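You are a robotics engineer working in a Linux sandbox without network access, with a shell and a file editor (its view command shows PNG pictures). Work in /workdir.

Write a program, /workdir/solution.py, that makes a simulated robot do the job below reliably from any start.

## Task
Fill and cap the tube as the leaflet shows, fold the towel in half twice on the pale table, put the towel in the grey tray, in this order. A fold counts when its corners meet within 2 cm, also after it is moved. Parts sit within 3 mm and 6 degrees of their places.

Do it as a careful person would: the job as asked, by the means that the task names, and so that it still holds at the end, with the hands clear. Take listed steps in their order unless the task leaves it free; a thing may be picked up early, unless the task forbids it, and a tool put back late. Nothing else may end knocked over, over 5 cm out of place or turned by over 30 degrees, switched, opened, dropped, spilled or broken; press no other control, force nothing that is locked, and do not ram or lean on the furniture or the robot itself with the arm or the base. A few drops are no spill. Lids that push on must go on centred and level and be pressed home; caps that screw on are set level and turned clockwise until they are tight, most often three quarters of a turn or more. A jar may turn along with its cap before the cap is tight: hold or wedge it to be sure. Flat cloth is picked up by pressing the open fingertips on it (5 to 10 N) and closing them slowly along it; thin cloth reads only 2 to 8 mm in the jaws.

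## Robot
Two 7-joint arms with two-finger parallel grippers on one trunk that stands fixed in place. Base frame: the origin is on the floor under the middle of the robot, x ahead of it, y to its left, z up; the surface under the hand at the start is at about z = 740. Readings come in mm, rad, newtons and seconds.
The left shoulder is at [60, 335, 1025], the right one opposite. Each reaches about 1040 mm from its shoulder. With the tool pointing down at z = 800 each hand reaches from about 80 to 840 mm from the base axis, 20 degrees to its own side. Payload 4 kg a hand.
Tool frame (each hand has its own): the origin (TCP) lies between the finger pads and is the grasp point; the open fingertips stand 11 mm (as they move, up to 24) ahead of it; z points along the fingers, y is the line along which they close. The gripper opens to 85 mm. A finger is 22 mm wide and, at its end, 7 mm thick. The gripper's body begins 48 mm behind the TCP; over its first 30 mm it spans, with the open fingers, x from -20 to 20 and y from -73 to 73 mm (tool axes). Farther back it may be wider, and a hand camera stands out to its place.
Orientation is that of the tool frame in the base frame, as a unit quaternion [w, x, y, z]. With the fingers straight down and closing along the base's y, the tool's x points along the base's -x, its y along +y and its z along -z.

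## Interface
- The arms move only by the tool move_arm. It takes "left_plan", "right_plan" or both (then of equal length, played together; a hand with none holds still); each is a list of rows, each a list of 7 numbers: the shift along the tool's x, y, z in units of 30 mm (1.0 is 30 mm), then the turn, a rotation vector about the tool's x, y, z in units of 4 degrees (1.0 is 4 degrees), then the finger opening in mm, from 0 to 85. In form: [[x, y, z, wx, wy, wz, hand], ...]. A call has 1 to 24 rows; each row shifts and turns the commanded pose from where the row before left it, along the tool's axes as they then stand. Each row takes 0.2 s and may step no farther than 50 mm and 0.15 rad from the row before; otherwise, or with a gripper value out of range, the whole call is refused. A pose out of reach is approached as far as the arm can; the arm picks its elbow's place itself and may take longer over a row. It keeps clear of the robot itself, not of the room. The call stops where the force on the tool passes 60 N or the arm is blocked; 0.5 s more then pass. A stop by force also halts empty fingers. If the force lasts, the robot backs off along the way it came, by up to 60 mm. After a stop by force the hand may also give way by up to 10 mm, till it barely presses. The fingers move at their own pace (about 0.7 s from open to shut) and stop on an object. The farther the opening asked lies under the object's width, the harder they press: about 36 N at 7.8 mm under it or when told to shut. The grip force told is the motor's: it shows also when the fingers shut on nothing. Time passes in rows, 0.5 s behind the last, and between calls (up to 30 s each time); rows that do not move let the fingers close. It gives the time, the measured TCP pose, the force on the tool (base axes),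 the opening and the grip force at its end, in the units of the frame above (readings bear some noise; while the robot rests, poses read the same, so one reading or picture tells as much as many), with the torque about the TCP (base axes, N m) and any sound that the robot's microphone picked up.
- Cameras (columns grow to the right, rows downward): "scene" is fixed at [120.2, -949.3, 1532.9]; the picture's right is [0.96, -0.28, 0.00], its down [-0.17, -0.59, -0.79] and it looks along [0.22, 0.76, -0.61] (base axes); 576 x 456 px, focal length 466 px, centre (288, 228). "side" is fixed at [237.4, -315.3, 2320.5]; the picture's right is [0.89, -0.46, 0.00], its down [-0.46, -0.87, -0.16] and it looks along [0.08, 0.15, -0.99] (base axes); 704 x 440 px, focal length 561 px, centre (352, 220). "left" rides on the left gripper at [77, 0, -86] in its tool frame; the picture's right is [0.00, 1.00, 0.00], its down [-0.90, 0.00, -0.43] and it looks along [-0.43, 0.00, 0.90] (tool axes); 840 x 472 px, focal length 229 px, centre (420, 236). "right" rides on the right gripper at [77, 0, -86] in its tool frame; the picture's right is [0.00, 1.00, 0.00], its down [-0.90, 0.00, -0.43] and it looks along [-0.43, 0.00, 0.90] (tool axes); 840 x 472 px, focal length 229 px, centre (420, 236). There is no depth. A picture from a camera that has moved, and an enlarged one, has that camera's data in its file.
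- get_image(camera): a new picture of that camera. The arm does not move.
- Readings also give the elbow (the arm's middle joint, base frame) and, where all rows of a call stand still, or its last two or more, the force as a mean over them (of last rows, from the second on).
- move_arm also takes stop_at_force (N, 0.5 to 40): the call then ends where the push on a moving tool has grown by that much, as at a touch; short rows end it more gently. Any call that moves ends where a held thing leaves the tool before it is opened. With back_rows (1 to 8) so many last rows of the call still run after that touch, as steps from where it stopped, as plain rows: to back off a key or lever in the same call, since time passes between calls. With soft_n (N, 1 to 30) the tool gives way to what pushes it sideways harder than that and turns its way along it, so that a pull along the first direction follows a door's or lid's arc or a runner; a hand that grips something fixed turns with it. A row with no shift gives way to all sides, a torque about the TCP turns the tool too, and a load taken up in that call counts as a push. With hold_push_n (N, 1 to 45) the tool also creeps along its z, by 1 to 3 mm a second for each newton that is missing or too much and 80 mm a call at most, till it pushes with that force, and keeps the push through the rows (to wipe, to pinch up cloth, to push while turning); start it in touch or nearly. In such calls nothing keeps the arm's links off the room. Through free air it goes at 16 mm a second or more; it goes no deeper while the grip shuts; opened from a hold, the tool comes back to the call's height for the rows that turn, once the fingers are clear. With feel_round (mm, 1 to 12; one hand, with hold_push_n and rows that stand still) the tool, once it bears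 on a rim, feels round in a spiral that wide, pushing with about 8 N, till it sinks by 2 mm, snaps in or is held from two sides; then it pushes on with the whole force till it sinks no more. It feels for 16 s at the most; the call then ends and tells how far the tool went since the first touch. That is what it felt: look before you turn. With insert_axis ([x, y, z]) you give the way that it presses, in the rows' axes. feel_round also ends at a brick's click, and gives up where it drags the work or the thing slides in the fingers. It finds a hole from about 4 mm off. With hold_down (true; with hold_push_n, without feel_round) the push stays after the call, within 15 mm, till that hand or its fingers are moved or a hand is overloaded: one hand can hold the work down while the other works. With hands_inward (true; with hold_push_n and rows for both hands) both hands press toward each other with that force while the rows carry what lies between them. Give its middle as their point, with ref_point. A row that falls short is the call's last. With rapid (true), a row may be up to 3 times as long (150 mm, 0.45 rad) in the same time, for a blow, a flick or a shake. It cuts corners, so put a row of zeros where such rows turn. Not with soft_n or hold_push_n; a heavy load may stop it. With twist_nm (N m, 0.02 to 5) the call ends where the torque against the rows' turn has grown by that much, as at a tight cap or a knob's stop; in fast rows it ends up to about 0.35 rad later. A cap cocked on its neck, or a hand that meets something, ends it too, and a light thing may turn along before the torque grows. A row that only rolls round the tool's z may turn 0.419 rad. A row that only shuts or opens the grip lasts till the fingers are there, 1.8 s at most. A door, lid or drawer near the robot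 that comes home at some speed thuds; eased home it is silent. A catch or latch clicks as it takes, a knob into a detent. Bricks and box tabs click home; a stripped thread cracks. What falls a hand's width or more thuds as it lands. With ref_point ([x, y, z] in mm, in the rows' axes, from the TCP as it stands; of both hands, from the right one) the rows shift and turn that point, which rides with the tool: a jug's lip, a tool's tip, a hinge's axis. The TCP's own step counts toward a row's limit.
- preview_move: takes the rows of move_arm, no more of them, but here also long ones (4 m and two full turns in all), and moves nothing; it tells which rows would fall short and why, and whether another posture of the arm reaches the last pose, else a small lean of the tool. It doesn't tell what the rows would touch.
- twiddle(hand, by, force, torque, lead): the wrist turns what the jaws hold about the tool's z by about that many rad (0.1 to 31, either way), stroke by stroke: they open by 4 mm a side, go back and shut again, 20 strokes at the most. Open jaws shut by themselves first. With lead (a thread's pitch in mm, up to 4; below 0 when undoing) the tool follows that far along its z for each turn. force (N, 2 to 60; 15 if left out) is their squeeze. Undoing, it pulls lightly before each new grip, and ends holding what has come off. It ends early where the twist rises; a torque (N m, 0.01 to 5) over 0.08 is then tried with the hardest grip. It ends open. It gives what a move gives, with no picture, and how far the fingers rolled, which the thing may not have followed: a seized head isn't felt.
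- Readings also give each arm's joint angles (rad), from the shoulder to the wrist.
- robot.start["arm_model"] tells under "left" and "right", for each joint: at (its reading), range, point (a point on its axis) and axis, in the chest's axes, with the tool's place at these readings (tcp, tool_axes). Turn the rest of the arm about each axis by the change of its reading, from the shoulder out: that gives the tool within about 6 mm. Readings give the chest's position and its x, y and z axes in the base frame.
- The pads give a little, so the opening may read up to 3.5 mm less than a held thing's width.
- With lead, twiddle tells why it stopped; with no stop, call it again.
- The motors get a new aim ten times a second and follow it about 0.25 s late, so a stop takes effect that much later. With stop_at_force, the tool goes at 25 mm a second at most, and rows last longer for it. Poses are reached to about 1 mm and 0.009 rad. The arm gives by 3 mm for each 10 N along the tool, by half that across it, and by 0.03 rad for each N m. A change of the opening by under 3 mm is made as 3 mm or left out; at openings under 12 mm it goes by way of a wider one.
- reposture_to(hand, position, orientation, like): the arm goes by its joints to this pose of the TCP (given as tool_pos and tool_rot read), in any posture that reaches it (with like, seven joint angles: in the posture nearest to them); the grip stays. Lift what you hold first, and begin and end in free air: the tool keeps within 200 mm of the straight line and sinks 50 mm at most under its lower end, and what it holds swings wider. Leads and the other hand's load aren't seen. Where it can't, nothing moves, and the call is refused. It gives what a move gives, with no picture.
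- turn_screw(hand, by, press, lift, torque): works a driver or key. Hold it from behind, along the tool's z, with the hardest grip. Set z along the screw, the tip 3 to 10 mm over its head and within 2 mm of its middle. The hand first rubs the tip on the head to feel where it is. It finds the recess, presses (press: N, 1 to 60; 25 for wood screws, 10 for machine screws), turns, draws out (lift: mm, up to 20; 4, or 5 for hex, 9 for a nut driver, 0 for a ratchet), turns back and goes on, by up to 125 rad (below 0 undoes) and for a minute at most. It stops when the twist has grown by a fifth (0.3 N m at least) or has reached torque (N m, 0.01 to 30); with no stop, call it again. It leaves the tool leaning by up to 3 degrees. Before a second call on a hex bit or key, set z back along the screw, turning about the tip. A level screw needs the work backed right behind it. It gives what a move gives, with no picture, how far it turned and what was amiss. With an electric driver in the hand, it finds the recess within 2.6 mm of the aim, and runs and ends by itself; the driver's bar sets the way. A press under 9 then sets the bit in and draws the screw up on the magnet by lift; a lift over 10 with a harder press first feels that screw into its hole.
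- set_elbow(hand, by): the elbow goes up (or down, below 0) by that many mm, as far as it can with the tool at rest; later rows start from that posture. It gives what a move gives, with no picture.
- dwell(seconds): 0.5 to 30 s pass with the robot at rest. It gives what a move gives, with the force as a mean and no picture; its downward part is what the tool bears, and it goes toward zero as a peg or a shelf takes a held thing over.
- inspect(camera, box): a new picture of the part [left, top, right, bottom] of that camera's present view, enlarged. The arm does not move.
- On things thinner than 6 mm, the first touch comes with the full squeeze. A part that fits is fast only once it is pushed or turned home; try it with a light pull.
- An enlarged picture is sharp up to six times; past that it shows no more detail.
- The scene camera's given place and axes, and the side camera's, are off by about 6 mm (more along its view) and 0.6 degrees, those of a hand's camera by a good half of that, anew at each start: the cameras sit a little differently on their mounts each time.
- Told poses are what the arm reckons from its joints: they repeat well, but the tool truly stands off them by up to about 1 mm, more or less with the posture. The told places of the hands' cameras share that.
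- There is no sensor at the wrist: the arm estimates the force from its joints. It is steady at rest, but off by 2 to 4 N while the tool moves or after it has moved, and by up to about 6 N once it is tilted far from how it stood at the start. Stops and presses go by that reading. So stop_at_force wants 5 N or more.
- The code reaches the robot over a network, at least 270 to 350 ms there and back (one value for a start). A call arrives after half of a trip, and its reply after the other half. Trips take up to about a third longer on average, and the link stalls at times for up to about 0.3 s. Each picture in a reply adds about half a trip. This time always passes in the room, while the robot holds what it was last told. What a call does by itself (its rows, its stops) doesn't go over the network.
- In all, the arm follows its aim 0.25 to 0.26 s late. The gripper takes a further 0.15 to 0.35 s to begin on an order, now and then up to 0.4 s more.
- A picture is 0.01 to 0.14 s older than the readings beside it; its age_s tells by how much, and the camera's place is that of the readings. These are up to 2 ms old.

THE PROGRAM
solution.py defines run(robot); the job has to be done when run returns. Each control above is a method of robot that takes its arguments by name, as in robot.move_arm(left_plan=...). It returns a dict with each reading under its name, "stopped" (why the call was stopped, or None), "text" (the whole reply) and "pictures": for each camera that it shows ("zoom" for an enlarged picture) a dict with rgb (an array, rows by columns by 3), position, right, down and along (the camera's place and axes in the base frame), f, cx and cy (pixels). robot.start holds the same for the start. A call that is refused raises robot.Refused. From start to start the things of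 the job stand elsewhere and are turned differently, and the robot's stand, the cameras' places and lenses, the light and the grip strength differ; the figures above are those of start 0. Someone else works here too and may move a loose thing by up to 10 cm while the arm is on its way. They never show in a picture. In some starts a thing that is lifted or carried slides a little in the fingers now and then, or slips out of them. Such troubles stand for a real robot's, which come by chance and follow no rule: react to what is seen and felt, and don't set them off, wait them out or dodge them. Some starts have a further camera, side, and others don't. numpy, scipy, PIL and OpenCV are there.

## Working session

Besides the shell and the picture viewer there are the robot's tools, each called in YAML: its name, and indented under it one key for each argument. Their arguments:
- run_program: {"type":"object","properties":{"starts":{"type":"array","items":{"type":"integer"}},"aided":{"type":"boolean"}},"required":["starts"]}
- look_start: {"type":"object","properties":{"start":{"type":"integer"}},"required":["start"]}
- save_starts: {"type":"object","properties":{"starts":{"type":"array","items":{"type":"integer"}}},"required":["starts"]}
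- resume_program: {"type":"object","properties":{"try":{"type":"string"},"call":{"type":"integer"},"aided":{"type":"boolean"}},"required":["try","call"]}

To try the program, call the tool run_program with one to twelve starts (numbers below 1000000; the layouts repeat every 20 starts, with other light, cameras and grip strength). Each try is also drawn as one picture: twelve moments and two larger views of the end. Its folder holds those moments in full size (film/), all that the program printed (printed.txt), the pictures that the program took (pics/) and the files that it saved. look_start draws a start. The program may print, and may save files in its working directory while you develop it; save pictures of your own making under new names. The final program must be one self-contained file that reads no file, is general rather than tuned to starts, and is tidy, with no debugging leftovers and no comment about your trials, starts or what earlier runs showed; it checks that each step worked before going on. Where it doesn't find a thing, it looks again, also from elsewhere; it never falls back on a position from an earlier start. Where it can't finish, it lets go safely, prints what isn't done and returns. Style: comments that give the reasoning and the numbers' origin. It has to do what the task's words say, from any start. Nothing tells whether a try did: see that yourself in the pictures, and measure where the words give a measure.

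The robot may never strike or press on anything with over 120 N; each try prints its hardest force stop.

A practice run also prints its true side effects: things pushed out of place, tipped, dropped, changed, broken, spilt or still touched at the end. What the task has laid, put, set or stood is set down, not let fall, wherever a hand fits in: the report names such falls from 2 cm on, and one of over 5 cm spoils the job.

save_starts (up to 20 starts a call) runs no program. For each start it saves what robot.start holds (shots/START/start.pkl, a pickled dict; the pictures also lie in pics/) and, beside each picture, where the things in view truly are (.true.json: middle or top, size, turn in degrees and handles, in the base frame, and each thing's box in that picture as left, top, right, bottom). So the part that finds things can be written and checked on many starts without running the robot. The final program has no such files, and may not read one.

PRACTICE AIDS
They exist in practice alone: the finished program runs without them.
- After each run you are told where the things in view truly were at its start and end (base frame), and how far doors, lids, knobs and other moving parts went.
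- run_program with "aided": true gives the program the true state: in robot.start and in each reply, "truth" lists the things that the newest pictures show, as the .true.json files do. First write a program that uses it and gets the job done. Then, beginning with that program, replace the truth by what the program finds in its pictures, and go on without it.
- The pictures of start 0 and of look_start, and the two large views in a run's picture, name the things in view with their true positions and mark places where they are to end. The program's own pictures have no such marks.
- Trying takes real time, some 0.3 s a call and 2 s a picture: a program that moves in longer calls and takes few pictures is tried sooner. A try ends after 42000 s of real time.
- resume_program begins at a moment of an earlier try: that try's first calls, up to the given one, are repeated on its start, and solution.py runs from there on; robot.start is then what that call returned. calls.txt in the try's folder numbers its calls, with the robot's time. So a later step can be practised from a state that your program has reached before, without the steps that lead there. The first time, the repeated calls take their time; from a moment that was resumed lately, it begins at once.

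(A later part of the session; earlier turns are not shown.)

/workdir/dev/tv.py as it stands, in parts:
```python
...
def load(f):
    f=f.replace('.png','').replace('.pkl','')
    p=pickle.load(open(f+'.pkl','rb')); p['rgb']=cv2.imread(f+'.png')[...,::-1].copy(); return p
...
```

```bash
cd /workdir; cat > dev/pinchseq.py <<'E'
import pickle,sys,glob,numpy as np
tot=0;n=0
for d in sorted(glob.glob(f'runs/{sys.argv[1]}_start*')):
    L=pickle.load(open(d+'/log.pkl','rb')); out=None; t=0; res=[]
    for i,(nm,kw,r) in enumerate(L,1):
        if 'left_tool_pos' not in r:
            t=r.get('time_s',t); continue
        hs=[h for h in('left','right') if h+'_plan' in kw]
        still=hs and all(not any(row[:6]) for h in hs for row in kw[h+'_plan'])
        if still and kw.get('hold_push_n') and kw[hs[0]+'_plan'][-1][6]==0 and len(kw[hs[0]+'_plan'])>1 and out is None and r[hs[0]+'_tool_pos'][2]<800: out=['#%d'%i]
        if out is not None:
            out.append(('P' if kw.get('hold_push_n') else 'S' if still else 'lift')+'%.0fs '%(r['time_s']-t)+','.join('%s%.1f/%.0f'%(h[0],r[h+'_grip_width'],r[h+'_gripper_force']) for h in hs))
            if not still: res.append(' | '.join(out)); out=None
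        t=r['time_s']
    print('==',d); print('\n'.join(res))
E
python dev/pinchseq.py 043 | cut -c1-230 | head -150
```

```text
== runs/043_start100
#187 | P8s r3.2/44 | lift1s r3.2/44
#200 | P7s l3.6/12 | S2s l2.8/44 | lift1s l2.8/44
#220 | P7s l4.4/15 | S2s l3.6/43 | lift1s l3.6/44
#244 | P9s l4.0/43,r4.4/44 | lift1s l4.0/44,r4.4/43
#274 | P4s l7.6/42,r10.4/39 | lift1s l6.4/37,r8.4/30
#300 | P4s r3.6/44 | lift1s r3.6/44
#312 | P7s l4.0/14 | S3s l3.2/32 | lift1s l3.2/32
#350 | P4s r7.6/31 | lift1s r7.6/31
#369 | P3s r0.0/35 | lift1s r0.0/36
#375 | P4s r4.0/26 | lift1s r4.0/26
#401 | P3s l5.2/23 | lift1s l4.4/44
#431 | P3s l4.4/44 | lift1s l4.4/44
#453 | P3s r34.4/1 | P7s r6.0/16 | S2s r4.8/44 | lift1s r4.8/44
== runs/043_start102
#171 | P8s r3.5/11 | S2s r2.9/32 | lift1s r2.9/32
#191 | P5s l4.5/32 | lift1s l4.5/32
#215 | P8s l4.5/10,r4.5/32 | S3s l3.5/21 | S1s l3.2/32 | lift2s l3.2/32,r4.5/31
#226 | P4s l4.5/32 | lift1s l4.5/32
#256 | P5s l6.4/26,r13.6/32 | lift1s l5.6/24,r12.8/30
#278 | P4s r18.9/31 | lift2s r15.7/29
#307 | P3s r0.0/26 | lift1s r0.0/26
#313 | P3s r8.3/32 | lift1s r8.0/32
#322 | P3s r14.1/29 | lift1s r12.8/27
#331 | P3s r9.1/28 | lift1s r8.8/28
#350 | P3s r5.1/32 | lift1s r4.8/32
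#362 | P4s l4.5/31 | lift1s l4.5/32
#385 | P8s l4.5/32,r4.5/10 | S3s r3.5/21 | S2s r3.2/32 | lift1s l4.5/31,r3.2/32
#396 | P3s r4.0/32 | lift1s r4.0/32
#426 | P3s r8.8/26 | lift1s r8.3/24
#435 | P2s r7.7/20 | S2s r4.8/32 | lift1s r4.8/32
#449 | P3s l4.5/32 | lift2s l4.0/32
#474 | P3s l4.5/32 | lift2s l4.5/32
== runs/043_start104
#164 | P8s r4.8/10 | S4s r3.6/36 | lift1s r3.6/36
#178 | P3s l8.4/34 | lift1s l5.2/24
#194 | P4s l4.3/36 | lift1s l4.3/36
#217 | P4s l4.3/36,r4.3/36 | lift1s l4.3/36,r4.3/36
#248 | P5s l7.2/21,r11.5/33 | S4s l6.8/23 | lift2s l6.5/22,r7.9/36
#275 | P2s r7.9/22 | lift1s r0.4/1
#281 | P3s r4.3/36 | lift1s r4.3/36
#312 | P7s l3.6/9 | S3s l2.9/31 | lift1s l2.9/31
#341 | P4s r7.6/32 | lift2s r7.6/32
#360 | P3s r0.0/29 | lift1s r0.0/29
#366 | P3s r7.6/35 | lift1s r7.6/34
#375 | P3s r7.6/30 | lift1s r6.8/28
#388 | P7s r0.0/1 | lift1s r0.0/0
#396 | P7s r4.8/11 | S4s r4.0/36 | lift1s r4.0/36
#409 | P5s l12.8/36 | lift1s l12.8/36
#427 | P4s l6.5/23 | lift1s l6.0/21
#444 | P4s l9.6/34 | lift2s l9.2/34
#467 | P5s r11.5/32 | lift1s r11.2/31
== runs/043_start106
#176 | P8s r6.4/7 | S3s r4.4/23 | lift1s r4.4/23
#196 | P3s l4.4/22 | lift1s l4.4/22
#219 | P4s l4.4/23,r3.6/22 | lift1s l4.4/23,r3.6/22
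#250 | P5s l8.4/21,r11.2/22 | S3s l6.8/23 | S3s r8.4/22 | lift1s l6.4/23,r8.0/22
#274 | P5s r19.2/21 | S4s r16.4/21 | S2s r16.0/22 | S2s r16.0/23 | lift1s r15.6/23
#307 | P2s r5.6/15 | S3s r4.4/23 | lift1s r4.0/22
#327 | P4s r0.0/19 | lift1s r0.0/19
#333 | P7s r6.4/11 | S4s r4.8/23 | lift1s r4.8/23
#354 | P7s r7.2/7 | S4s r4.4/22 | lift1s r4.4/23
#415 | P4s r11.2/22 | lift1s r9.6/19
#436 | P3s r9.6/22 | lift1s r8.8/21
#445 | P2s r6.0/18 | S3s r4.8/23 | lift2s r4.8/23
== runs/043_start108
#236 | P13s r5.5/3 | S7s r3.9/8 | S2s r3.2/21 | S2s r3.2/21 | lift1s r3.2/21
#252 | P8s l6.0/7 | S3s l4.8/20 | S6s l6.0/6 | S2s l4.8/21 | lift1s l4.8/21
#279 | P8s l4.8/20,r6.0/7 | S7s l6.0/5 | S2s l4.8/21 | S7s l6.0/5 | S3s r4.8/20 | S7s r6.0/4 | S2s r4.8/20 | lift1s l6.0/5,r4.8/21
#297 | P9s r6.4/9 | S4s r5.3/20 | S2s r5.5/15 | S2s r5.3/20 | lift1s r5.3/21
#312 | P8s l7.6/10 | S3s l6.0/21 | S2s l6.0/20 | S2s l6.0/21 | lift1s l6.0/21
#331 | P3s l4.8/21 | S3s l4.8/21 | S7s l6.0/6 | S3s l4.8/21 | lift1s l4.8/22
#357 | P4s l4.4/21,r4.4/21 | S3s l3.2/21 | S1s l3.2/21 | S2s l3.2/21 | S3s r4.4/21 | S2s r4.4/20 | S2s r4.8/20 | lift2s l3.2/20,r4.4/21
#372 | P4s l4.4/21 | S3s l4.4/21 | S2s l4.4/21 | S2s l4.4/21 | lift1s l4.4/20
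#405 | P5s l8.5/21,r13.6/20 | S8s l7.6/8 | S6s l7.1/12 | S2s l6.9/14 | S3s r11.5/21 | S2s r11.5/20 | S2s r12.4/18 | lift1s l6.9/14,r11.5/16
#433 | P4s r20.7/21 | S4s r16.1/20 | S3s r16.3/18 | S3s r16.1/19 | lift1s r15.6/19
== runs/043_start109
#164 | P8s r5.9/6 | S2s r4.7/23 | lift1s r4.7/22
#198 | P8s r6.2/9 | S3s r5.1/23 | lift1s r5.1/22
#211 | P4s l4.3/23 | lift1s l4.3/23
#234 | P4s l4.3/23,r4.3/23 | lift1s l4.3/22,r4.3/22
#269 | P8s r6.6/6 | S7s r3.9/8 | S2s r3.1/22 | lift1s r3.1/22
#283 | P3s l4.7/23 | lift1s l4.7/23
#306 | P4s l4.7/16,r4.3/22 | S2s l4.7/23 | lift1s l4.7/22,r4.3/23
#338 | P4s l9.0/22,r12.1/21 | S3s l6.6/20 | S2s l6.6/15 | S2s l7.0/14 | S4s r12.1/21 | S2s r12.5/22 | lift2s l6.6/15,r12.5/22
#369 | P3s r9.8/20 | S7s r1.6/1 | S2s r0.0/18 | lift1s r0.0/19
#377 | P3s r14.8/23 | lift1s r14.4/23
#386 | P3s r4.7/15 | S3s r4.3/23 | lift2s r4.3/23
#399 | P4s l4.7/23 | lift1s l4.3/22
#422 | P4s l4.3/23,r4.7/23 | lift1s l4.3/22,r4.3/23
#438 | P8s l5.9/10,r12.5/20 | S3s l4.3/23 | S2s r11.7/22 | lift2s l4.3/23,r10.9/21
#452 | P4s r9.4/23 | lift1s r9.4/23
== runs/043_start114
#191 | P4s r8.4/39 | lift1s r8.1/38
#204 | P4s l4.0/39 | lift1s l4.0/39
#228 | P7s l4.0/9,r4.3/38 | S3s l3.1/27 | lift1s l2.8/27,r4.3/39
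#238 | P4s l4.3/39 | lift1s l4.3/39
#268 | P8s l7.8/17,r12.4/36 | S4s l5.9/39 | lift1s l5.9/39,r12.1/34
#291 | P4s r18.3/36 | lift2s r15.5/35
#321 | P7s r1.6/2 | S3s r0.0/32 | lift2s r0.0/31
#328 | P8s r6.5/12 | S4s r4.3/39 | lift1s r4.3/39
#342 | P4s l4.0/39 | lift1s l4.0/39
#365 | P7s l6.8/16 | S4s l4.7/38 | lift1s l4.7/38
#389 | P4s l4.3/39 | lift1s l4.3/39
#412 | P4s l4.3/38,r4.3/39 | lift2s l4.3/39,r4.3/39
#441 | P3s r3.1/38 | lift1s r3.1/39
#454 | P7s l7.8/20 | S2s l4.0/39 | lift1s l4.0/38
== runs/043_start115
#173 | P5s r4.8/44 | lift1s r4.8/44
#206 | P6s r3.9/44 | lift1s r3.9/44
#218 | P3s l3.9/44 | lift2s l3.9/44
#242 | P4s l3.9/44,r2.8/44 | lift1s l3.9/44,r2.8/44
#251 | P3s r3.9/44 | lift1s r3.9/44
#281 | P5s l7.6/29,r8.4/39 | lift1s l6.7/27,r6.7/31
#303 | P5s r15.7/41 | lift2s r13.2/42
#333 | P2s r8.1/44 | lift1s r6.4/37
#342 | P3s r9.2/36 | lift2s r9.2/35
#353 | P3s r3.6/44 | lift1s r3.1/44
#371 | P3s l4.5/44 | lift1s l4.5/44
#403 | P5s r4.5/44 | lift2s r4.5/44
#415 | P4s l3.9/44 | lift1s l3.9/44
#438 | P8s l3.9/44,r3.9/14 | S2s r2.8/44 | lift1s l3.9/44,r2.8/44
#448 | P3s r3.9/44 | lift1s r3.6/44
== runs/043_start116
#183 | P9s r6.8/8 | S2s r6.0/13 | S2s r5.6/21 | S2s r6.0/13 | lift1s r6.0/13
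#199 | P3s l7.2/18 | S8s l6.0/8 | S1s l5.2/21 | S2s l4.4/21 | lift1s l4.4/21
#221 | P7s l6.8/7 | S3s l5.2/21 | S2s l5.6/15 | S2s l5.2/21 | lift1s l5.2/21
#240 | P4s l4.8/21 | S7s l7.6/3 | S2s l4.8/21 | S2s l4.8/21 | lift1s l4.8/21
#275 | P4s l4.8/21 | S3s l5.2/13 | S2s l4.8/16 | S2s l4.8/21 | lift2s l4.8/21
#297 | P9s r6.4/7 | S3s r4.8/20 | S2s r4.8/21 | S2s r4.8/21 | lift1s r4.8/21
#312 | P7s l4.4/6 | S3s l3.6/13 | S2s l3.2/21 | S2s l3.2/21 | lift2s l3.2/21
#338 | P4s l4.4/21,r4.4/21 | S2s l4.4/21 | S2s l4.4/20 | S1s l4.4/20 | S2s r4.8/20 | S7s r6.8/2 | S2s r4.8/21 | lift1s l4.4/21,r4.8/21
#375 | P4s l8.4/17,r14.0/20 | S7s l8.0/9 | S2s l7.2/16 | S2s l7.2/14 | S3s r13.6/21 | S2s r14.0/18 | S2s r14.4/20 | lift2s l7.2/14,r14.0/20
#403 | P4s r19.6/20 | S4s r15.9/20 | S2s r15.6/20 | S2s r15.6/21 | lift1s r14.8/19
== runs/043_start117
#176 | P5s r4.8/19 | S3s r4.4/22 | lift1s r4.4/22
#202 | P3s l5.2/22 | lift1s l4.8/22
#221 | P3s l4.4/22 | lift2s l4.4/22
#244 | P8s l6.0/6,r4.8/5 | S3s l4.4/22 | S2s l4.4/22 | S4s r2.9/22 | lift1s l4.4/22,r2.9/22
#256 | P3s r3.6/21 | S2s r3.2/22 | lift1s r3.2/22
#266 | P3s r4.8/21 | S2s r4.8/22 | S2s r4.8/22 | S2s r4.8/22 | lift1s r4.8/22
#299 | P5s l8.8/18,r11.2/20 | S8s l7.5/10 | S2s l7.2/13 | S2s l7.2/14 | S3s r8.5/16 | S2s r8.1/12 | S6s r8.5/11 | lift1s l7.2/14,r8.5/11
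#331 | P3s r4.4/22 | lift1s r4.4/22
#356 | P3s l4.8/22 | lift1s l4.4/22
#379 | P7s l0.0/2,r4.8/22 | S3s r4.8/21 | S2s r4.8/22 | S1s r4.8/22 | lift1s l0.0/0,r4.8/22
#390 | P3s l4.4/22 | lift1s l4.4/22
#421 | P4s l10.0/20,r11.2/22 | S3s l6.4/22 | S2s l6.4/21 | S2s l6.8/14 | S4s r8.5/21 | S2s r8.8/13 | S2s r8.5/19 | lift1s l6.8/15,r8.1/19
#453 | P7s r6.8/6 | S3s r4.4/22 | S1s r4.8/21 | S7s r6.4/4 | lift1s r6.4/4
#465 | P7s r7.5/4 | S3s r4.4/22 | lift1s r4.4/22
== runs/043_start118
```

```bash
cd /workdir; python dev/tailstats.py 043 | head -42 | cut -c1-420; cat dev/tailstats.py | head -60
```

```text
43_start100 
    t247 #182 P[c3 22 w3.2] |e256 (-250 z268 f259/20) L2.8 T447.8 |e257 (-208 z268 N216/7 f260/45 f260/57) L3.6 T419.4 sheet+ 
    t396 #236 HEM 4.0 4.4 FOLDING FOLD1 AMISS:the corners lie 24 mm ap 
    t520 #295 DBL P[c3 19 w3.6] |e246 (-115 z230 f162/10) L3.2 T448.6 |e270 (-73 z227 f290/29 f290/51 N184/36) |e214 (-155 z228) |e299 (-25 z225 f305/13) 
    t657 #345 P[c1 50 w7.6] |e146 
    t702 #364 DBL P[c2 53 w0.0] P[c2 42 w4.0] |e208 (-274 z252 D215/40) |e242 (-226 z259 D240/29) |e200 (-37 z231 f190/8) L5.2 T420.9 sheet- |e263 (-136 z236) |e193 (-274 z238 f216/50 f216/23) L4.4 T451.4 
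    t914 #446 P[c2 78 w4.8] |e88
43_start102 
    t237 #166 P[c3 14 w2.9] |e225 (-250 z281) |e228 (-208 z281 f235/41 N226/9) L4.5 T376.2 sheet+ 
    t345 #207 HEM 3.2 4.5 L4.5 FOLDING FOLD1 TRAY t528 AMISS:the corners lie 20 mm ap 
    t551 #302 DBL P[c2 175 w0.0] P[c2 173 w8.3] P[c2 156 w14.1] P[c2 169 w9.1] |e19 
    t636 #345 DBL P[c3 31 w5.1] |e251 (-216 z233 N210/16 f263/50 f263/35) L4.5 T424.3 sheet+ 
    t714 #377 HEM 4.5 3.2 P[c0 14 w4.0] FOLDING FOLD1 AMISS:stopped in row 14 (left  
    t809 #421 DBL P[c0 44 w8.8] P[c0 26 w4.8] |e202 (-205 z243 f164/11 D205/46 D205/42) L4.5 T438.9 |e279 (-163 z241) |e209 (-245 z240 f221/8 f190/16) L4.5 T447.9
43_start104 
    t217 #159 P[c3 13 w3.6] |e312 (-265 z278 f174/20 f315/59 f315/38) L8.4 |e266 (-223 z279 N235/5 f274/18) L4.3 T413.8 sheet+ 
    t344 #209 HEM 4.3 4.3 FOLDING FOLD1 AMISS:the corners lie 19 mm ap 
    t472 #270 DBL P[c3 42 w7.9] P[c3 28 w4.3] |e225 (-115 z260) |e223 (-73 z259) |e286 (-155 z259 N176/39) |e222 (-24 z259 f227/16) L2.9 T436.6 |e274 (-197 z258 f278/42) 
    t646 #336 P[c1 69 w7.6] |e103 
    t692 #355 DBL P[c3 55 w0.0] P[c3 42 w7.6] P[c3 45 w7.6] P[c1 29 w0.0] P[c0 45 w4.0] |e232 (-53 z216 f202/0 f232/29) L12.8 |e234 (-284 z211 f232/17 f222/10) L6.5 |e227 (-95 z209 f219/21) L9.6 |e262 (-194 z207 f266/20) 
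    t931 #462 P[c2 52 w11.5] |e165 (-70 z253)
43_start106 
    t246 #171 P[c3 23 w4.4] |e268 (-250 z270 f269/53 f269/43) |e259 (-208 z269 N232/12 f263/29) L4.4 T418.4 sheet+ 
    t352 #211 HEM 4.4 3.6 FOLDING FOLD1 TRAY t533 AMISS:forced | 236,-393,16 240 
    t558 #302 DBL P[c3 172 w4.4] |e130 
    t611 #322 DBL P[c1 52 w0.0] P[c1 42 w4.8] |e157 
    t682 #349 DBL P[c3 10 w4.4] |e239 (-202 z217 f250/47 f250/37) |e281 (-160 z212 f285/11) |e257 (-242 z214 f204/29) |e289 (-112 z215) |e273 (-284 z217) |e267 (-22 z229) |e251 (-202 z218 f228/11) 
    t857 #410 P[c3 36 w11.2] |e138 
    t903 #429 DBL P[c0 18 w9.6] P[c0 25 w4.8] |e253 (-204 z246 f251/13 N221/6)
43_start108 
    t330 #231 P[c3 9 w3.2] |e248 (-250 z283 N198/12) L4.8 T376.0 sheet+ 
    t449 #271 HEM 6.0 4.8 
    t515 #292 P[c0 25 w5.3] |e220 (-70 z281 N250/57 N250/31 f189/7) L6.0 |e236 (-28 z281 f131/26 N239/20) L4.8 T380.7 sheet+ 
    t663 #349 HEM 3.2 4.8 L4.4 FOLDING FOLD1 TRAY t892
43_start109 
    t234 #159 P[c3 20 w4.7] |e272 (-250 z255 f277/52 f277/49) |e272 (-208 z255 f273/27) |e301 (-290 z257 D303/36 D303/55) 
    t330 #193 P[c1 24 w5.1] |e233 (-70 z267 N211/6 f251/31) L4.3 T398.9 sheet+ 
    t414 #226 HEM 4.3 4.3 FOLDING FOLD1 AMISS:a pose was out of reach  
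    t505 #264 DBL P[c3 40 w3.1] |e220 (-118 z208 D152/12 N221/19 f216/18) L4.7 T382.5 sheet+ 
    t592 #298 HEM 4.7 4.3 FOLDING FOLD1 AMISS:the corners lie 26 mm ap 
    t736 #364 DBL P[c3 44 w0.0] P[c3 27 w14.8] P[c3 28 w4.3] |e250 (-114 z240 N238/8 f265/20) L4.7 T388.6 sheet+ 
    t849 #414 HEM 4.3 4.7 AMISS:a pose was out of reach  
import sys,re,glob,numpy as np
for run in sys.argv[1:]:
  for d in sorted(glob.glob(f'/workdir/runs/{run}_start*')):
    out=[]; fold=False
    for l in open(d+'/log.txt'):
        tt=re.match(r'#\d+ t(\d+)',l)
        if '@heap' in l: out.append('\n    t%s #%s'%(tt.group(1),l.split()[0][1:])+(' DBL' if '@heap True' in l else '')); fold=False
        if '@AMISS' in l or '@amiss' in l: out.append('AMISS:'+l.split('@')[1][6:30])
        if '@FOLD1' in l: out.append('FOLD1')
        if '@TRAY' in l: out.append('TRAY t'+tt.group(1))
        if fold: continue
        m=re.search(r'@pinched right \| (.*?) \| r (\S+) w(\S+)/',l)
        if m:
            C=np.array([[int(v) for v in c.split(',')] for c in m.group(1).split()],float); t=np.array([int(v) for v in m.group(2).split(',')])
            dd=np.linalg.norm(C[:,:2]-t[:2],axis=1); out.append('P[c%d %.0f w%s]'%(dd.argmin(),dd.min(),m.group(3)))
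        m=re.search(r'tailend \[.*\] (\S+)',l)
        if m: out.append('|e%.0f'%float(m.group(1)))
        m=re.search(r'@tail (\S+)(.*)\| (.*)',l)
        if m:
            C=np.array([[int(v) for v in c.split(',')] for c in m.group(3).split()],float); a=C[:,2].argmax()
            tips=[(np.array([int(x),int(y)]),int(dd),int(aa)) for x,y,dd,aa in re.findall(r'<(-?\d+),(-?\d+) [^>]*> d(\d+) a(\d+)',m.group(2))]
            s=''
            for p,dd,aa in tips:
                e=np.linalg.norm(C[:,:2]-p,axis=1); k=e.argmin()
                s+=' '+({3-a:'N',(a+2)%4:'D'}.get(k,'S') if e[k]<15 else 'f')+'%d/%d'%(dd,aa)
            out.append('(%.0f z%d%s)'%(float(m.group(1)),C[a,2],s))
        m=re.search(r'@pinched left \| (.*?) \| l (\S+) w(\S+)/',l)
        if m: out.append('L'+m.group(3))
        m=re.search(r'@pinched left right \| .* w(\S+)/.* w(\S+)/',l)
        if m: out.append('HEM %s %s'%m.groups())
        m=re.search(r'@taut (\S+)',l)
        if m: out.append('T'+m.group(1))
        if '@sheet' in l: out.append('sheet'+('+' if ' C>' in l else '-'))
        if '@landed' in l: out.append('FOLDING'); fold=True
    print(d[-11:],*out)
```

```bash
cd /workdir; sed -n 1,265p src/e_tube.py
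```

```text
# ---------------------------------------------------------------- filling and capping the tube

CAMERA = np.array([77.0, 0, -86])  # in the tool's axes
NEST = 26.5  # how much higher each shuttle sits than the one under it
FLOOR = 3.5  # the thickness of the tube's floor


class TubeJob:
    """The left hand's part of the work."""

    def __init__(self, arms):
        self.arms, self.board, self.tube = arms, None, None
        self.shuttles, self.cap = [], None  # as last seen standing or lying about
        self.count = 0  # of the shuttles in the tube
        self.height_known = False

    # -- looking

    def hover(self, spot, z, yaw, lean=(0, 0)):
        """Takes the camera over a spot, with the TCP at height z, and looks."""
        pose = Pose(at(spot, z), yaw, lean)
        pose = pose.but(by=-(pose.axes @ CAMERA)[:2])
        while strain("left", pose) > 0.5 and pose.p[0] < 450:
            pose = pose.but(by=(10, 0))
        here = self.arms.pose("left")
        self.arms.go("left", [here.but(z=max(here.p[2], min(z, 985))), pose])
        self.arms.raise_elbow("left")
        return self.arms.look("left")

    def lookouts(self):
        """Places over and around the board to look from, each with the wrist's yaw."""
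        return [(self.board.centre + np.array(offset) @ self.board.axes, yaw) for offset, yaw in
                (((-10, 0), 10), ((60, -70), 100), ((100, -20), 190), ((150, 90), 200), ((0, 110), 240), ((30, -160), 120))]

    def survey(self):
        """Looks with the wrist turned three ways, which also shows how the camera sits."""
        self.board = find_board(self.arms.look("left")) or find_board(self.hover((400, 230), 1120, 10))
        if self.board is None:
            raise Failed("the board with the tube was not found")
        views = [self.hover(spot, 1020, yaw) for spot, yaw in self.lookouts()[:3]]
        shuttles = [(view, shuttle.fitted([view], 0.1)) for view in views for shuttle in find_shuttles(view)]
        self.arms.mount["left"] = camera_mount([(view, np.array([s.foot, s.top])) for view, s in shuttles if s.seen > 0.6])
        note('mount', self.arms.mount["left"])
        self.board = next(filter(None, map(find_board, views[::-1])), self.board)
        self.tube = find_tube(views)[0]
        self.locate_tube(190)
        views[2].remount(self.arms.mount["left"])
        self.shuttles, self.cap = self.standing(views[2]), find_cap(views[2])

    def standing(self, view):
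        found = [s.fitted([view]) for s in find_shuttles(view) if length((s.foot - self.tube.foot)[:2]) > 55]
        return [s for s in found if s.shares[0] > 0.3 and s.tilt < 30]

    def loose_shuttles(self, view):
        """From afar a standing shuttle may pass for a fallen one, so those are asked for last."""
        return self.standing(view) or find_fallen(view, [self.tube], self.board)

    def measure_shuttle(self, view, expected):
        """The shuttle at or near the expected one, from close by; None if there is none."""
        def off(shuttle):
            return length((shuttle.foot + shuttle.top - expected.foot - expected.top)[:2]) / 2

        standing = self.standing(view)
        for guess in sorted((s for s in standing if off(s) < 130), key=off):
            if off(guess) > 40 and expected.tilt > 45:
                break
            shuttle = guess.fitted([self.arms.enlarge("left", view, [guess.foot, guess.top], 45)], 1.5)
            note('shuttle', shuttle)
            if shuttle.seen > 0.5:
                return shuttle
            standing.remove(guess)
        fallen = [s for s in find_fallen(view, standing + [self.tube], self.board) if off(s) < 130]
        note('fallen', *fallen)
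        return min(fallen, key=off, default=None)

    def look_for(self, find):
        """Goes from one lookout to the next till find(view) gives something."""
        lookouts = self.lookouts()
        for spot, yaw in lookouts[2:] + lookouts[1::-1]:
            found = find(self.hover(spot, 1020, yaw))
            if found:
                return found
        return None

    def measure_tube(self, view, guess):
        """Measures the tube near a guess and counts what is in it. False unless the rim shows."""
        close = self.arms.enlarge("left", view, [guess.top, guess.foot], 55)
        tube = guess.fitted([close]) if guess.tilt > 5 else guess
        if tube.tilt < 5:
            # Upright, it stands on the board as long as its middle is over it.
            ground = BOARD if self.board.distance(tube.top) < 0 else TABLE
            tube = Tube(at(tube.top, ground)).fitted([close], 1.5 if self.height_known else 8, 0.01)
            if not self.height_known and tube.shares[0] > 0.6:
                # The rim's size tells the camera's height, which turning the wrist hardly shows.
                self.arms.mount["left"][:3] += (ground - tube.foot[2]) * UP @ close.axes
                self.height_known = True
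                note('dz', ground - tube.foot[2])
            tube.foot[2] = ground
        note('tube', tube)
        if tube.shares[0] < 0.45:
            return False
        self.tube = tube
        # The top shuttle looks a tenth larger with each one under it.
        tops = [Shuttle(self.seat(n), tube.axis).fitted([close], 1.5, 3).shares for n in range(4)]
        scores = [1.7] + [2 * skirt + cork for skirt, cork in tops]
        self.count = int(np.argmax(scores))
        note('count', self.count, np.array(scores))
        return True

    def seat(self, under):
        """Where the foot of a shuttle sits in the tube, with so many under it."""
        return self.tube.foot + (FLOOR + NEST * under) * self.tube.axis

    def locate_tube(self, yaw, lean=(0, 0), z=1000):
        """Measures the tube from right above, where its rim shows best. If it is not where it
        was, goes where the picture suggests, then round about."""
        last = self.tube.top[:2]
        for spot in [last] + [last + 80 * toward(a) for a in (180, 90, 270, 0)]:
            view = self.hover(spot, z, yaw, lean)
            if spot is last and self.measure_tube(view, self.tube):
                return
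            guess, score = find_tube([view])
            note('search', guess, score)
            if score > 0.62:
                view = self.hover(guess.top, z, yaw, lean)
                guess, score = find_tube([view])
                if score > 0.62 and self.measure_tube(view, guess):
                    return
        raise Failed("the tube was not found")

    # -- taking

    def clearance(self, pose, taking):
        """Between the hand and the parts, each taken for a cylinder, but for the one at `taking`."""
        def from_part(part):
            points = pose.to_base(HAND_SHAPE) - part.foot
            along = points @ part.axis
            beside = np.linalg.norm(points - along[:, None] * part.axis, axis=1) - part.RADIUS
            return np.max([beside, along - part.HEIGHT - (0 if part is self.tube else 15), -along], axis=0).min()

        parts = [self.tube] + [p for p in self.shuttles + [self.cap] if p and length(p.top - taking) > 35]
        return min(map(from_part, parts))

    def easiest(self, poses):
        """The best of these poses to take something by, and its cost."""
        def cost(pose):
            return (strain("left", pose) + strain("left", pose.but(by=(0, 0, 100))) + length(pose.lean) / 15
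                    + max(0, 15 - self.clearance(pose, pose.p)) / 2 + abs(pose.yaw - 150) / 60)

        return min(poses, key=cost)

    def from_above(self, point, axis, yaws, leans):
        """The hand leans only about its closing line, so that the pads stay flat on the thing
        and do not twist it."""
        return self.easiest([Pose.of(point, swing(UP, axis) @ Pose(point, yaw).axes @ turn([0, lean, 0]), yaw)
                             for yaw in yaws for lean in leans])

    def over(self, grasp, opening, lowest=0):
        """Brings the open hand 75 mm above a grasp, by way of the height that clears the tube."""
        self.arms.opening["left"] = opening
        here = self.arms.pose("left")
        high = self.tube.top[2] + 50
        if length((here.p - grasp.p)[:2]) > 25 or abs(here.yaw - grasp.yaw) > 10:
            self.arms.go("left", [here.but(z=max(high, here.p[2])), grasp.but(z=high)])
            self.arms.raise_elbow("left")
        self.arms.go("left", grasp.but(z=max(grasp.p[2] + 75, lowest)))
        return self.arms.look("left")

    def across_cork(self, shuttle, yaw, lean=0):
        """The grasp of a fallen shuttle, the fingers leaning toward its skirt. Their tips pass
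        the middle of the cork by 7 mm, or as far as the ground lets them."""
        pose = Pose(shuttle.top - 2 * shuttle.axis, yaw, -lean * unit(shuttle.axis[:2]))
        past = min(8, (Shuttle.TOP_RADIUS - 1.5 - 11 * np.sin(np.radians(lean))) / np.cos(np.radians(lean)))
        return pose.but(by=(past - finger_reach(25)) * pose.axes[:, 2])

    def shuttle_grasp(self, shuttle, yaws):
        if shuttle.tilt < 45:
            # With the TCP about level with the cork's crown, the pads lie on its straight side.
            # The last shuttle is held higher, so that the hand can bring it down to its seat.
            point = shuttle.top + (14 if self.count == 3 else 10) * shuttle.axis
            return self.from_above(point, shuttle.axis, yaws, np.arange(-25, 26, 5))
        yaw = heading(shuttle.axis) % 180
        return self.easiest([self.across_cork(shuttle, y) for y in (yaw, yaw + 180) if 5 < y < 300 and min(abs(y - np.array(yaws))) < 45])

    def approach(self, shuttle):
        """Looks at a shuttle from above its grasp till it is found where it was expected.
        Returns the shuttle and the grasp, or None twice."""
        for _ in range(4):
            grasp = self.shuttle_grasp(shuttle, np.arange(15, 271, 15))
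            expected, shuttle = shuttle, self.measure_shuttle(self.over(grasp, 55, 890), shuttle)
            if shuttle is None:
                break
            if length(shuttle.top - expected.top) < 15 and angle_between(shuttle.axis, expected.axis) < 20:
                return shuttle, self.shuttle_grasp(shuttle, [grasp.yaw])
        return None, None

    def take_cork(self, shuttle, grasp):
        """Returns the shuttle in the tool's axes; raises Dropped if it isn't between the pads."""
        note('grasp', grasp.p, grasp.yaw, grasp.lean, self.clearance(grasp, shuttle.top), strain('left', grasp))
        self.arms.opening["left"] = 55 if shuttle.tilt < 45 else 45
        self.arms.go("left", grasp.but(by=(0, 0, 35)), 25)
        self.arms.move({"left": grasp}, 10, stop_at_force=10)
        if self.arms.pose("left").p[2] < grasp.p[2] + 4:
            self.arms.fingers(["left"], [17])
        if not 20.5 < self.arms.width("left") < 29:
            raise Dropped("the cork is not between the pads")
        grasp = self.arms.pose("left")
        return HeldShuttle(grasp.to_tool(shuttle.foot), shuttle.axis @ grasp.axes)

    def set_down(self, pose, opening):
        """Lowers what is held to a pose, or till it touches, lets go and rises."""
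        self.arms.go("left", pose.but(by=(0, 0, 15)), 25)
        self.arms.move({"left": pose}, 4, stop_at_force=6)
        self.arms.fingers(["left"], [opening])
        self.arms.go("left", self.arms.pose("left").but(by=(0, 0, 70)), 20)

    def righting(self, foot, way):
        """For a shuttle that lies with its skirt toward the heading `way`: the grasp, and the
        pose that stands it on foot. The hand has to swing by the 105 degrees that the shuttle
        lies from upright. Turning the wrist round in between keeps it on the robot's right of
        the shuttle both times, away from the wall."""
        lying = Shuttle(at(foot[:2] + 35 * toward(way), foot[2] + 30.6), at(-69.3 * toward(way), -18))
        grasp = self.across_cork(lying, way + 180, 40)
        stand = Pose(foot, way, 65 * toward(way))
        return lying, grasp, stand.but(by=-stand.axes @ grasp.to_tool(lying.foot))

    def stand_shuttle(self, shuttle, grasp):
        """Lays a fallen shuttle where there is room for a leaning hand, and stands it up there."""
        if self.clearance(grasp, shuttle.top) < 5 and length((shuttle.top - self.tube.foot)[:2]) < 160:
            self.move_tube(self.free_spot(self.tube.foot, Tube.RADIUS, shuttle))
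            return

        def room(place):
            lying, *poses = self.righting(*place)
            crowd = [length((p.foot - place[0])[:2]) - 110 for p in self.shuttles + [self.cap, self.tube] if p]
            return min(30, *crowd, *(self.clearance(pose, shuttle.top) - 20 * strain("left", pose) for pose in poses)) - abs(place[1] - 80) / 10

        spots = [at(self.board.centre + np.array([a, b]) @ self.board.axes, BOARD) for a in range(-90, 91, 20) for b in (-40, 0, 40)]
        foot, way = max(((spot, way) for spot in spots for way in (50, 65, 80, 95, 110)), key=room)
        lying = self.righting(foot, way)[0]
        note('righting', foot, way, room((foot, way)))
        held = self.take_cork(shuttle, grasp)
        down = self.across_cork(lying, way if held.foot[0] < 0 else way + 180)
        high = self.tube.top[2] + 70
        self.arms.go("left", [grasp.but(z=high), down.but(z=high)], 35)
        self.set_down(down.but(by=(0, 0, 2)), 45)
        shuttle = self.measure_shuttle(self.over(self.across_cork(lying, way + 180), 55, 890), lying)
        if shuttle is None or angle_between(shuttle.axis, lying.axis) > 25 or length(shuttle.top - lying.top) > 25:
            return
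        grasp = self.across_cork(shuttle, heading(shuttle.axis) % 360, 40)
        self.arms.go("left", grasp.but(z=890))
        held = self.take_cork(shuttle, grasp)
        stand = self.righting(foot, way)[2]
        self.arms.go("left", [grasp.but(z=890), grasp.but(z=high, lean=(0, 0)), stand.but(z=high + 40, lean=(0, 0)), stand.but(z=high)], 35)
        self.set_down(self.placing(held, foot + 2 * UP), 45)
        note('stood')
        self.arms.go("left", [stand.but(z=high), stand.but(z=high + 40, lean=(0, 0))])

    def in_hand(self, held, least=0):
        """Measures a held part anew, as things may slide in the fingers; a change under `least`
        is taken for an error. Returns the part and the enlarged picture."""
        pose, view = self.arms.pose("left"), self.arms.look("left")
        part = type(held)(pose.to_base(held.foot), pose.axes @ held.axis)
        close = self.arms.enlarge("left", view, [part.foot, part.top], 55)
```

```bash
cd /workdir; sed -n 265,520p src/e_tube.py
```

```text
        close = self.arms.enlarge("left", view, [part.foot, part.top], 55)
        tries = (type(held)(part.foot - slid * UP, part.axis).fitted([close]) for slid in (0, 8))
        part = max(tries, key=lambda p: p.shares.sum())
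        note('inhand', part)
        if self.arms.width("left") < self.arms.opening["left"] + 3:
            raise Dropped("the hand is empty")
        if part.shares[0] > 0.3 and length(pose.to_tool(part.foot) - held.foot) > least:
            held = type(held)(pose.to_tool(part.foot), part.axis @ pose.axes)
        return held, close

    def placing(self, held, foot, axis=UP):
        """The pose, nearest to the present one, that has the held part's foot and axis there."""
        here = self.arms.pose("left")
        axes = swing(here.axes @ held.axis, axis) @ here.axes
        return Pose.of(foot - axes @ held.foot, axes, here.yaw)

    def carry_to_tube(self, held, gap):
        """Carries a part to `gap` above the rim. Returns it as it is then held."""
        here = self.arms.pose("left")
        upright = self.placing(held, at(here.to_base(held.foot), self.tube.top[2] + 35))
        # The way bends away from the shoulder once the part is above the shuttles.
        out = upright.but(p=[max(upright.p[0], min(380, self.tube.top[0] - 130))])
        self.arms.go("left", [here.but(by=(0, 0, 20)), upright.but(z=max(upright.p[2] - 90, here.p[2] + 20)), out], 35)
        for _ in range(3):
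            self.locate_tube(upright.yaw, upright.lean, upright.p[2])
            held = self.in_hand(held)[0]
            self.arms.settle("left", self.placing(held, self.tube.top + 25 * self.tube.axis, self.tube.axis))
            self.arms.settle("left", self.placing(held, self.tube.top + gap * self.tube.axis, self.tube.axis))
            # Part and rim side by side in one picture share the camera's errors. The rim
            # behind the cap's edge pulls that 3 mm aside.
            held, close = self.in_hand(held, 5 if isinstance(held, Cap) else 0)
            tube = self.tube.fitted([close], 1, 0.01)
            note('rim', tube)
            if tube.shares[0] > 0.2:
                self.tube = tube if tube.shares[0] > 0.6 else self.tube
                return held
        raise Failed("the tube was not found under the hand")

    def insert_shuttle(self, held):
        """Lowers the shuttle on the tube's axis till it sits on the others, or as deep as the
        hand fits: its knuckles meet the rim when the TCP is 13 mm under it."""
        axis = self.tube.axis
        pose = self.placing(held, self.seat(self.count), axis)
        pose = pose.but(by=axis * max(0, (self.tube.top - pose.p) @ axis - 10))
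        self.arms.go("left", pose.but(by=axis * ((self.arms.pose("left").p - pose.p) @ axis)))
        self.arms.go("left", pose.but(by=12 * axis), 20)
        self.arms.settle("left", pose)
        note('release', pose.p, self.arms.pose("left").p)
        self.arms.fingers(["left"], [32])
        if self.arms.width("left") < 30.5 or length((pose.p - self.tube.top)[:2]) > 5:
            # Off the axis, the open fingers may wedge in the mouth and take the tube along.
            pose = pose.but(p=self.tube.top[:2], by=3 * UP)
            self.arms.go("left", pose, 4)
        self.arms.go("left", pose.but(by=60 * axis), 25)

    def fill(self):
        for _ in range(12):
            if not self.shuttles:
                self.locate_tube(np.clip(self.arms.yaw["left"], 100, 200))
                if self.count == 4:
                    return
                self.shuttles = self.look_for(self.loose_shuttles)
                if not self.shuttles:
                    break
            # The standing ones go first, which makes room for the fallen.
            shuttle = min(self.shuttles, key=lambda s: (s.tilt > 45, length(s.foot - self.tube.foot)))
            self.shuttles.remove(shuttle)
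            try:
                shuttle, grasp = self.approach(shuttle)
                if shuttle and shuttle.tilt < 45:
                    held = self.take_cork(shuttle, grasp)
                    self.insert_shuttle(self.carry_to_tube(held, 6))
                    self.count += 1
                    note('inserted', self.count)
                    continue
                if shuttle:
                    self.stand_shuttle(shuttle, grasp)
            except Dropped:
                note('LOST', self.arms.now['stopped'])
                self.withdraw()
            self.shuttles = []
        raise Failed("not all four shuttles are in the tube")

    def withdraw(self):
        self.arms.fingers(["left"], [np.clip(self.arms.width("left") + 12, 55, 85)])
        here = self.arms.pose("left")
        self.arms.go("left", [here.but(z=max(here.p[2], 1000)), here.but(z=max(here.p[2], 1000), lean=(0, 0))])

    def free_spot(self, near, radius, shunned=None):
        """The nearest place where a round thing stands level and clear of the other parts."""
        spots = near[:2] + np.mgrid[-200:201:4, -200:201:4].reshape(2, -1).T
        edge = self.board.distance(spots)
        cost = np.linalg.norm(spots - near[:2], axis=1) + 200 * (edge > 0) + 3 * np.maximum(0, 420 - spots[:, 0])
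        cost[abs(edge) < radius + 6] = np.inf
        for other in self.shuttles + [self.cap, shunned]:
            if other:
                gap = 75 if other is shunned else 25
                cost += 9 * np.maximum(0, radius + other.RADIUS + gap - np.linalg.norm(spots - (other.foot + other.top)[:2] / 2, axis=1))
        return at(spots[cost.argmin()], BOARD if edge[cost.argmin()] < 0 else TABLE)

    def move_tube(self, spot):
        """Takes the tube by its rim and stands it on a spot."""
        self.arms.opening["left"] = 85
        self.locate_tube(150)
        tube = self.tube
        # The pads close along any lean, so they set the tube straight in the hand.
        yaw = (heading(tube.axis) - 90 - 100) % 180 + 100 if tube.tilt > 5 else 150
        grasp = Pose.of(tube.top - 12 * tube.axis, swing(UP, tube.axis) @ Pose(tube.top, yaw).axes, yaw)
        self.arms.settle("left", grasp.but(by=45 * tube.axis))
        if self.arms.move({"left": grasp}, 10, stop_at_force=6) and self.arms.fingers(["left"], [72]) and self.arms.width("left") > 73:
            note('tube gripped')
            grasp = self.arms.pose("left")
            held = Tube(grasp.to_tool(tube.foot), tube.axis @ grasp.axes)
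            lift = 20 if length(spot - tube.foot) < 80 else 95  # a long way leads over the shuttles
            self.arms.move({"left": [grasp.but(by=(0, 0, lift)), self.placing(held, spot + lift * UP)]}, 15)
            self.tube = Tube(spot)
            self.set_down(self.placing(held, spot - 3 * UP), 85)
        else:
            self.withdraw()
        self.locate_tube(yaw)

    def stand_tube(self):
        """A tube that leans off the board's edge could not take the cap's push."""
        for _ in range(3):
            if self.tube.tilt < 5:
                return
            self.move_tube(self.free_spot(self.tube.foot, Tube.RADIUS))
        raise Failed("the tube does not stand upright")

    def take_cap(self):
        """Takes the cap by its handle; returns it in the tool's axes, or None."""
        view = self.hover(self.cap.foot + [40, 0, 0], 980, 150)
        for _ in range(4):
            cap = self.cap = find_cap(view)
            if cap is None:
                return None
            close = self.arms.enlarge("left", view, [cap.foot], 55)
            edge = self.board.distance(cap.foot)
            # It can only lean where it overhangs the board's edge.
            cap = cap.fitted([close], 2) if -5 < edge < Cap.RADIUS else Cap(at(cap.foot, BOARD if edge < 0 else TABLE)).fitted([close], 1, 0.01)
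            bar = cap.bar_heading(close)
            note('cap', cap, bar, edge)
            # The fingertips come to 3 mm above the disc.
            grasp = self.from_above(cap.top + 28 * cap.axis, cap.axis, [y for y in (bar - 180, bar, bar + 180) if 10 < y < 290], [-10, 0, 10])
            if length(self.arms.pose("left").p - grasp.p) < 85:
                break
            view = self.over(grasp, 40)
        else:
            return None
        note('grasp', grasp.p, grasp.yaw, grasp.lean, self.clearance(grasp, grasp.p), strain('left', grasp))
        self.arms.go("left", grasp.but(by=(0, 0, 25)), 20)
        self.arms.move({"left": grasp}, 10, stop_at_force=10)
        self.arms.fingers(["left"], [0])
        grasp = self.arms.pose("left")
        return Cap(grasp.to_tool(cap.foot), cap.axis @ grasp.axes) if 6 < self.arms.width("left") < 14 else None

    def hook_cap(self, held):
        """Set down flat, the cap jams on the rim unless it is true to a millimetre. So one edge
        goes down outside the rim first, is drawn in against it, and the rest swings level."""
        rim = self.tube.top
        level = self.placing(held, rim)
        side = unit(level.axes[:, 1] * [1, 1, 0])
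        hook = rim + Tube.RADIUS * side

        def tilted(angle, out, up):
            tilt = turn(angle * np.cross(UP, side))
            return Pose.of(hook + tilt @ (level.p - hook) + out * side + up * UP, tilt @ level.axes, level.yaw)

        self.arms.settle("left", tilted(7, 4, 5))
        self.arms.go("left", [tilted(7, 4, -3), tilted(7, -1.5, -3.5), tilted(3.5, -1.5, -3.5), tilted(0, -1, -3.5), tilted(0, 0, -4)], 2)
        note('levelled')

    def press_cap(self, held, forces):
        """Pushes harder and harder till the cap clicks; more would only drag the tube about.
        Returns whether it clicked, and how far its edge then was under the rim."""
        for force in forces:
            self.arms.fingers(["left"], [0] * 4, hold_push_n=force)
            sunk = self.tube.top[2] - self.arms.pose("left").to_base(held.foot)[2]
            clicked = "snap" in self.arms.now["text"]
            note('push', force, clicked, sunk)
            if clicked or not -3 < sunk < 18:
                break
        self.arms.fingers(["left"], [0] * 4, hold_push_n=2)
        note('eased')
        return clicked, sunk

    def put_cap_on(self):
        for _ in range(5):
            self.cap = self.cap or self.look_for(find_cap)
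            if self.cap is None:
                break
            try:
                held = self.take_cap()
                if held and self.seat_cap(held):
                    return
            except Dropped:
                pass
            note('LOST', self.arms.now['stopped'])
            self.withdraw()
            self.cap = None
        raise Failed("the cap is not on the tube")

    def seat_cap(self, held):
        for _ in range(3):
            held = self.carry_to_tube(held, 25)
            self.hook_cap(held)
            clicked, sunk = self.press_cap(held, (10, 18, 26))
            if not clicked and -3 < sunk < 18:
                # If it is cocked in the mouth, it levels itself when the fingers let go.
                self.arms.fingers(["left"], [25])
                self.arms.fingers(["left"], [0])
                clicked, sunk = self.press_cap(held, (10, 18, 26, 35, 45))
            if clicked:
                self.arms.fingers(["left"], [30])
                note('open')
                self.arms.go("left", self.arms.pose("left").but(by=(0, 0, 60)), 20)
                return True
            self.arms.go("left", self.placing(held, at(self.arms.pose("left").to_base(held.foot), self.tube.top[2] + 30)), 10)
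        raise Failed("the cap did not click home")

    def lay_aside(self):
        """Sets down what the hand may still hold, on a free spot if it gets there, and rises."""
        here = self.arms.pose("left")
        if self.arms.width("left") > self.arms.opening["left"] + 1:
            high = here.but(z=max(here.p[2], self.tube.top[2] + 100))
            spot = self.free_spot(here.p, Cap.RADIUS, self.tube)
            self.arms.move({"left": [high, high.but(p=spot[:2])]}, 25)
            self.arms.move({"left": self.arms.pose("left").but(z=spot[2] + 25)}, 5, stop_at_force=6)
        with suppress(Failed, Dropped):
            self.withdraw()
        self.shuttles, self.cap = [], None

    def run(self):
        self.arms.go("right", Pose([400, -400, 1080], -10))  # out of the left hand's way
        self.survey()
        for tries_left in (2, 1, 0):
            try:
                self.stand_tube()
                self.fill()
                self.stand_tube()
                self.put_cap_on()
                break
            except (Failed, Dropped, ValueError) as trouble:  # the last from a picture with nothing to measure
                note('TUBEFAIL', trouble)
                self.lay_aside()
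                if not tries_left:
                    raise
                print(f"Going on with the tube after a setback: {trouble}.")
        self.arms.go("left", self.arms.pose("left").but(z=1040))
        note('end')
```

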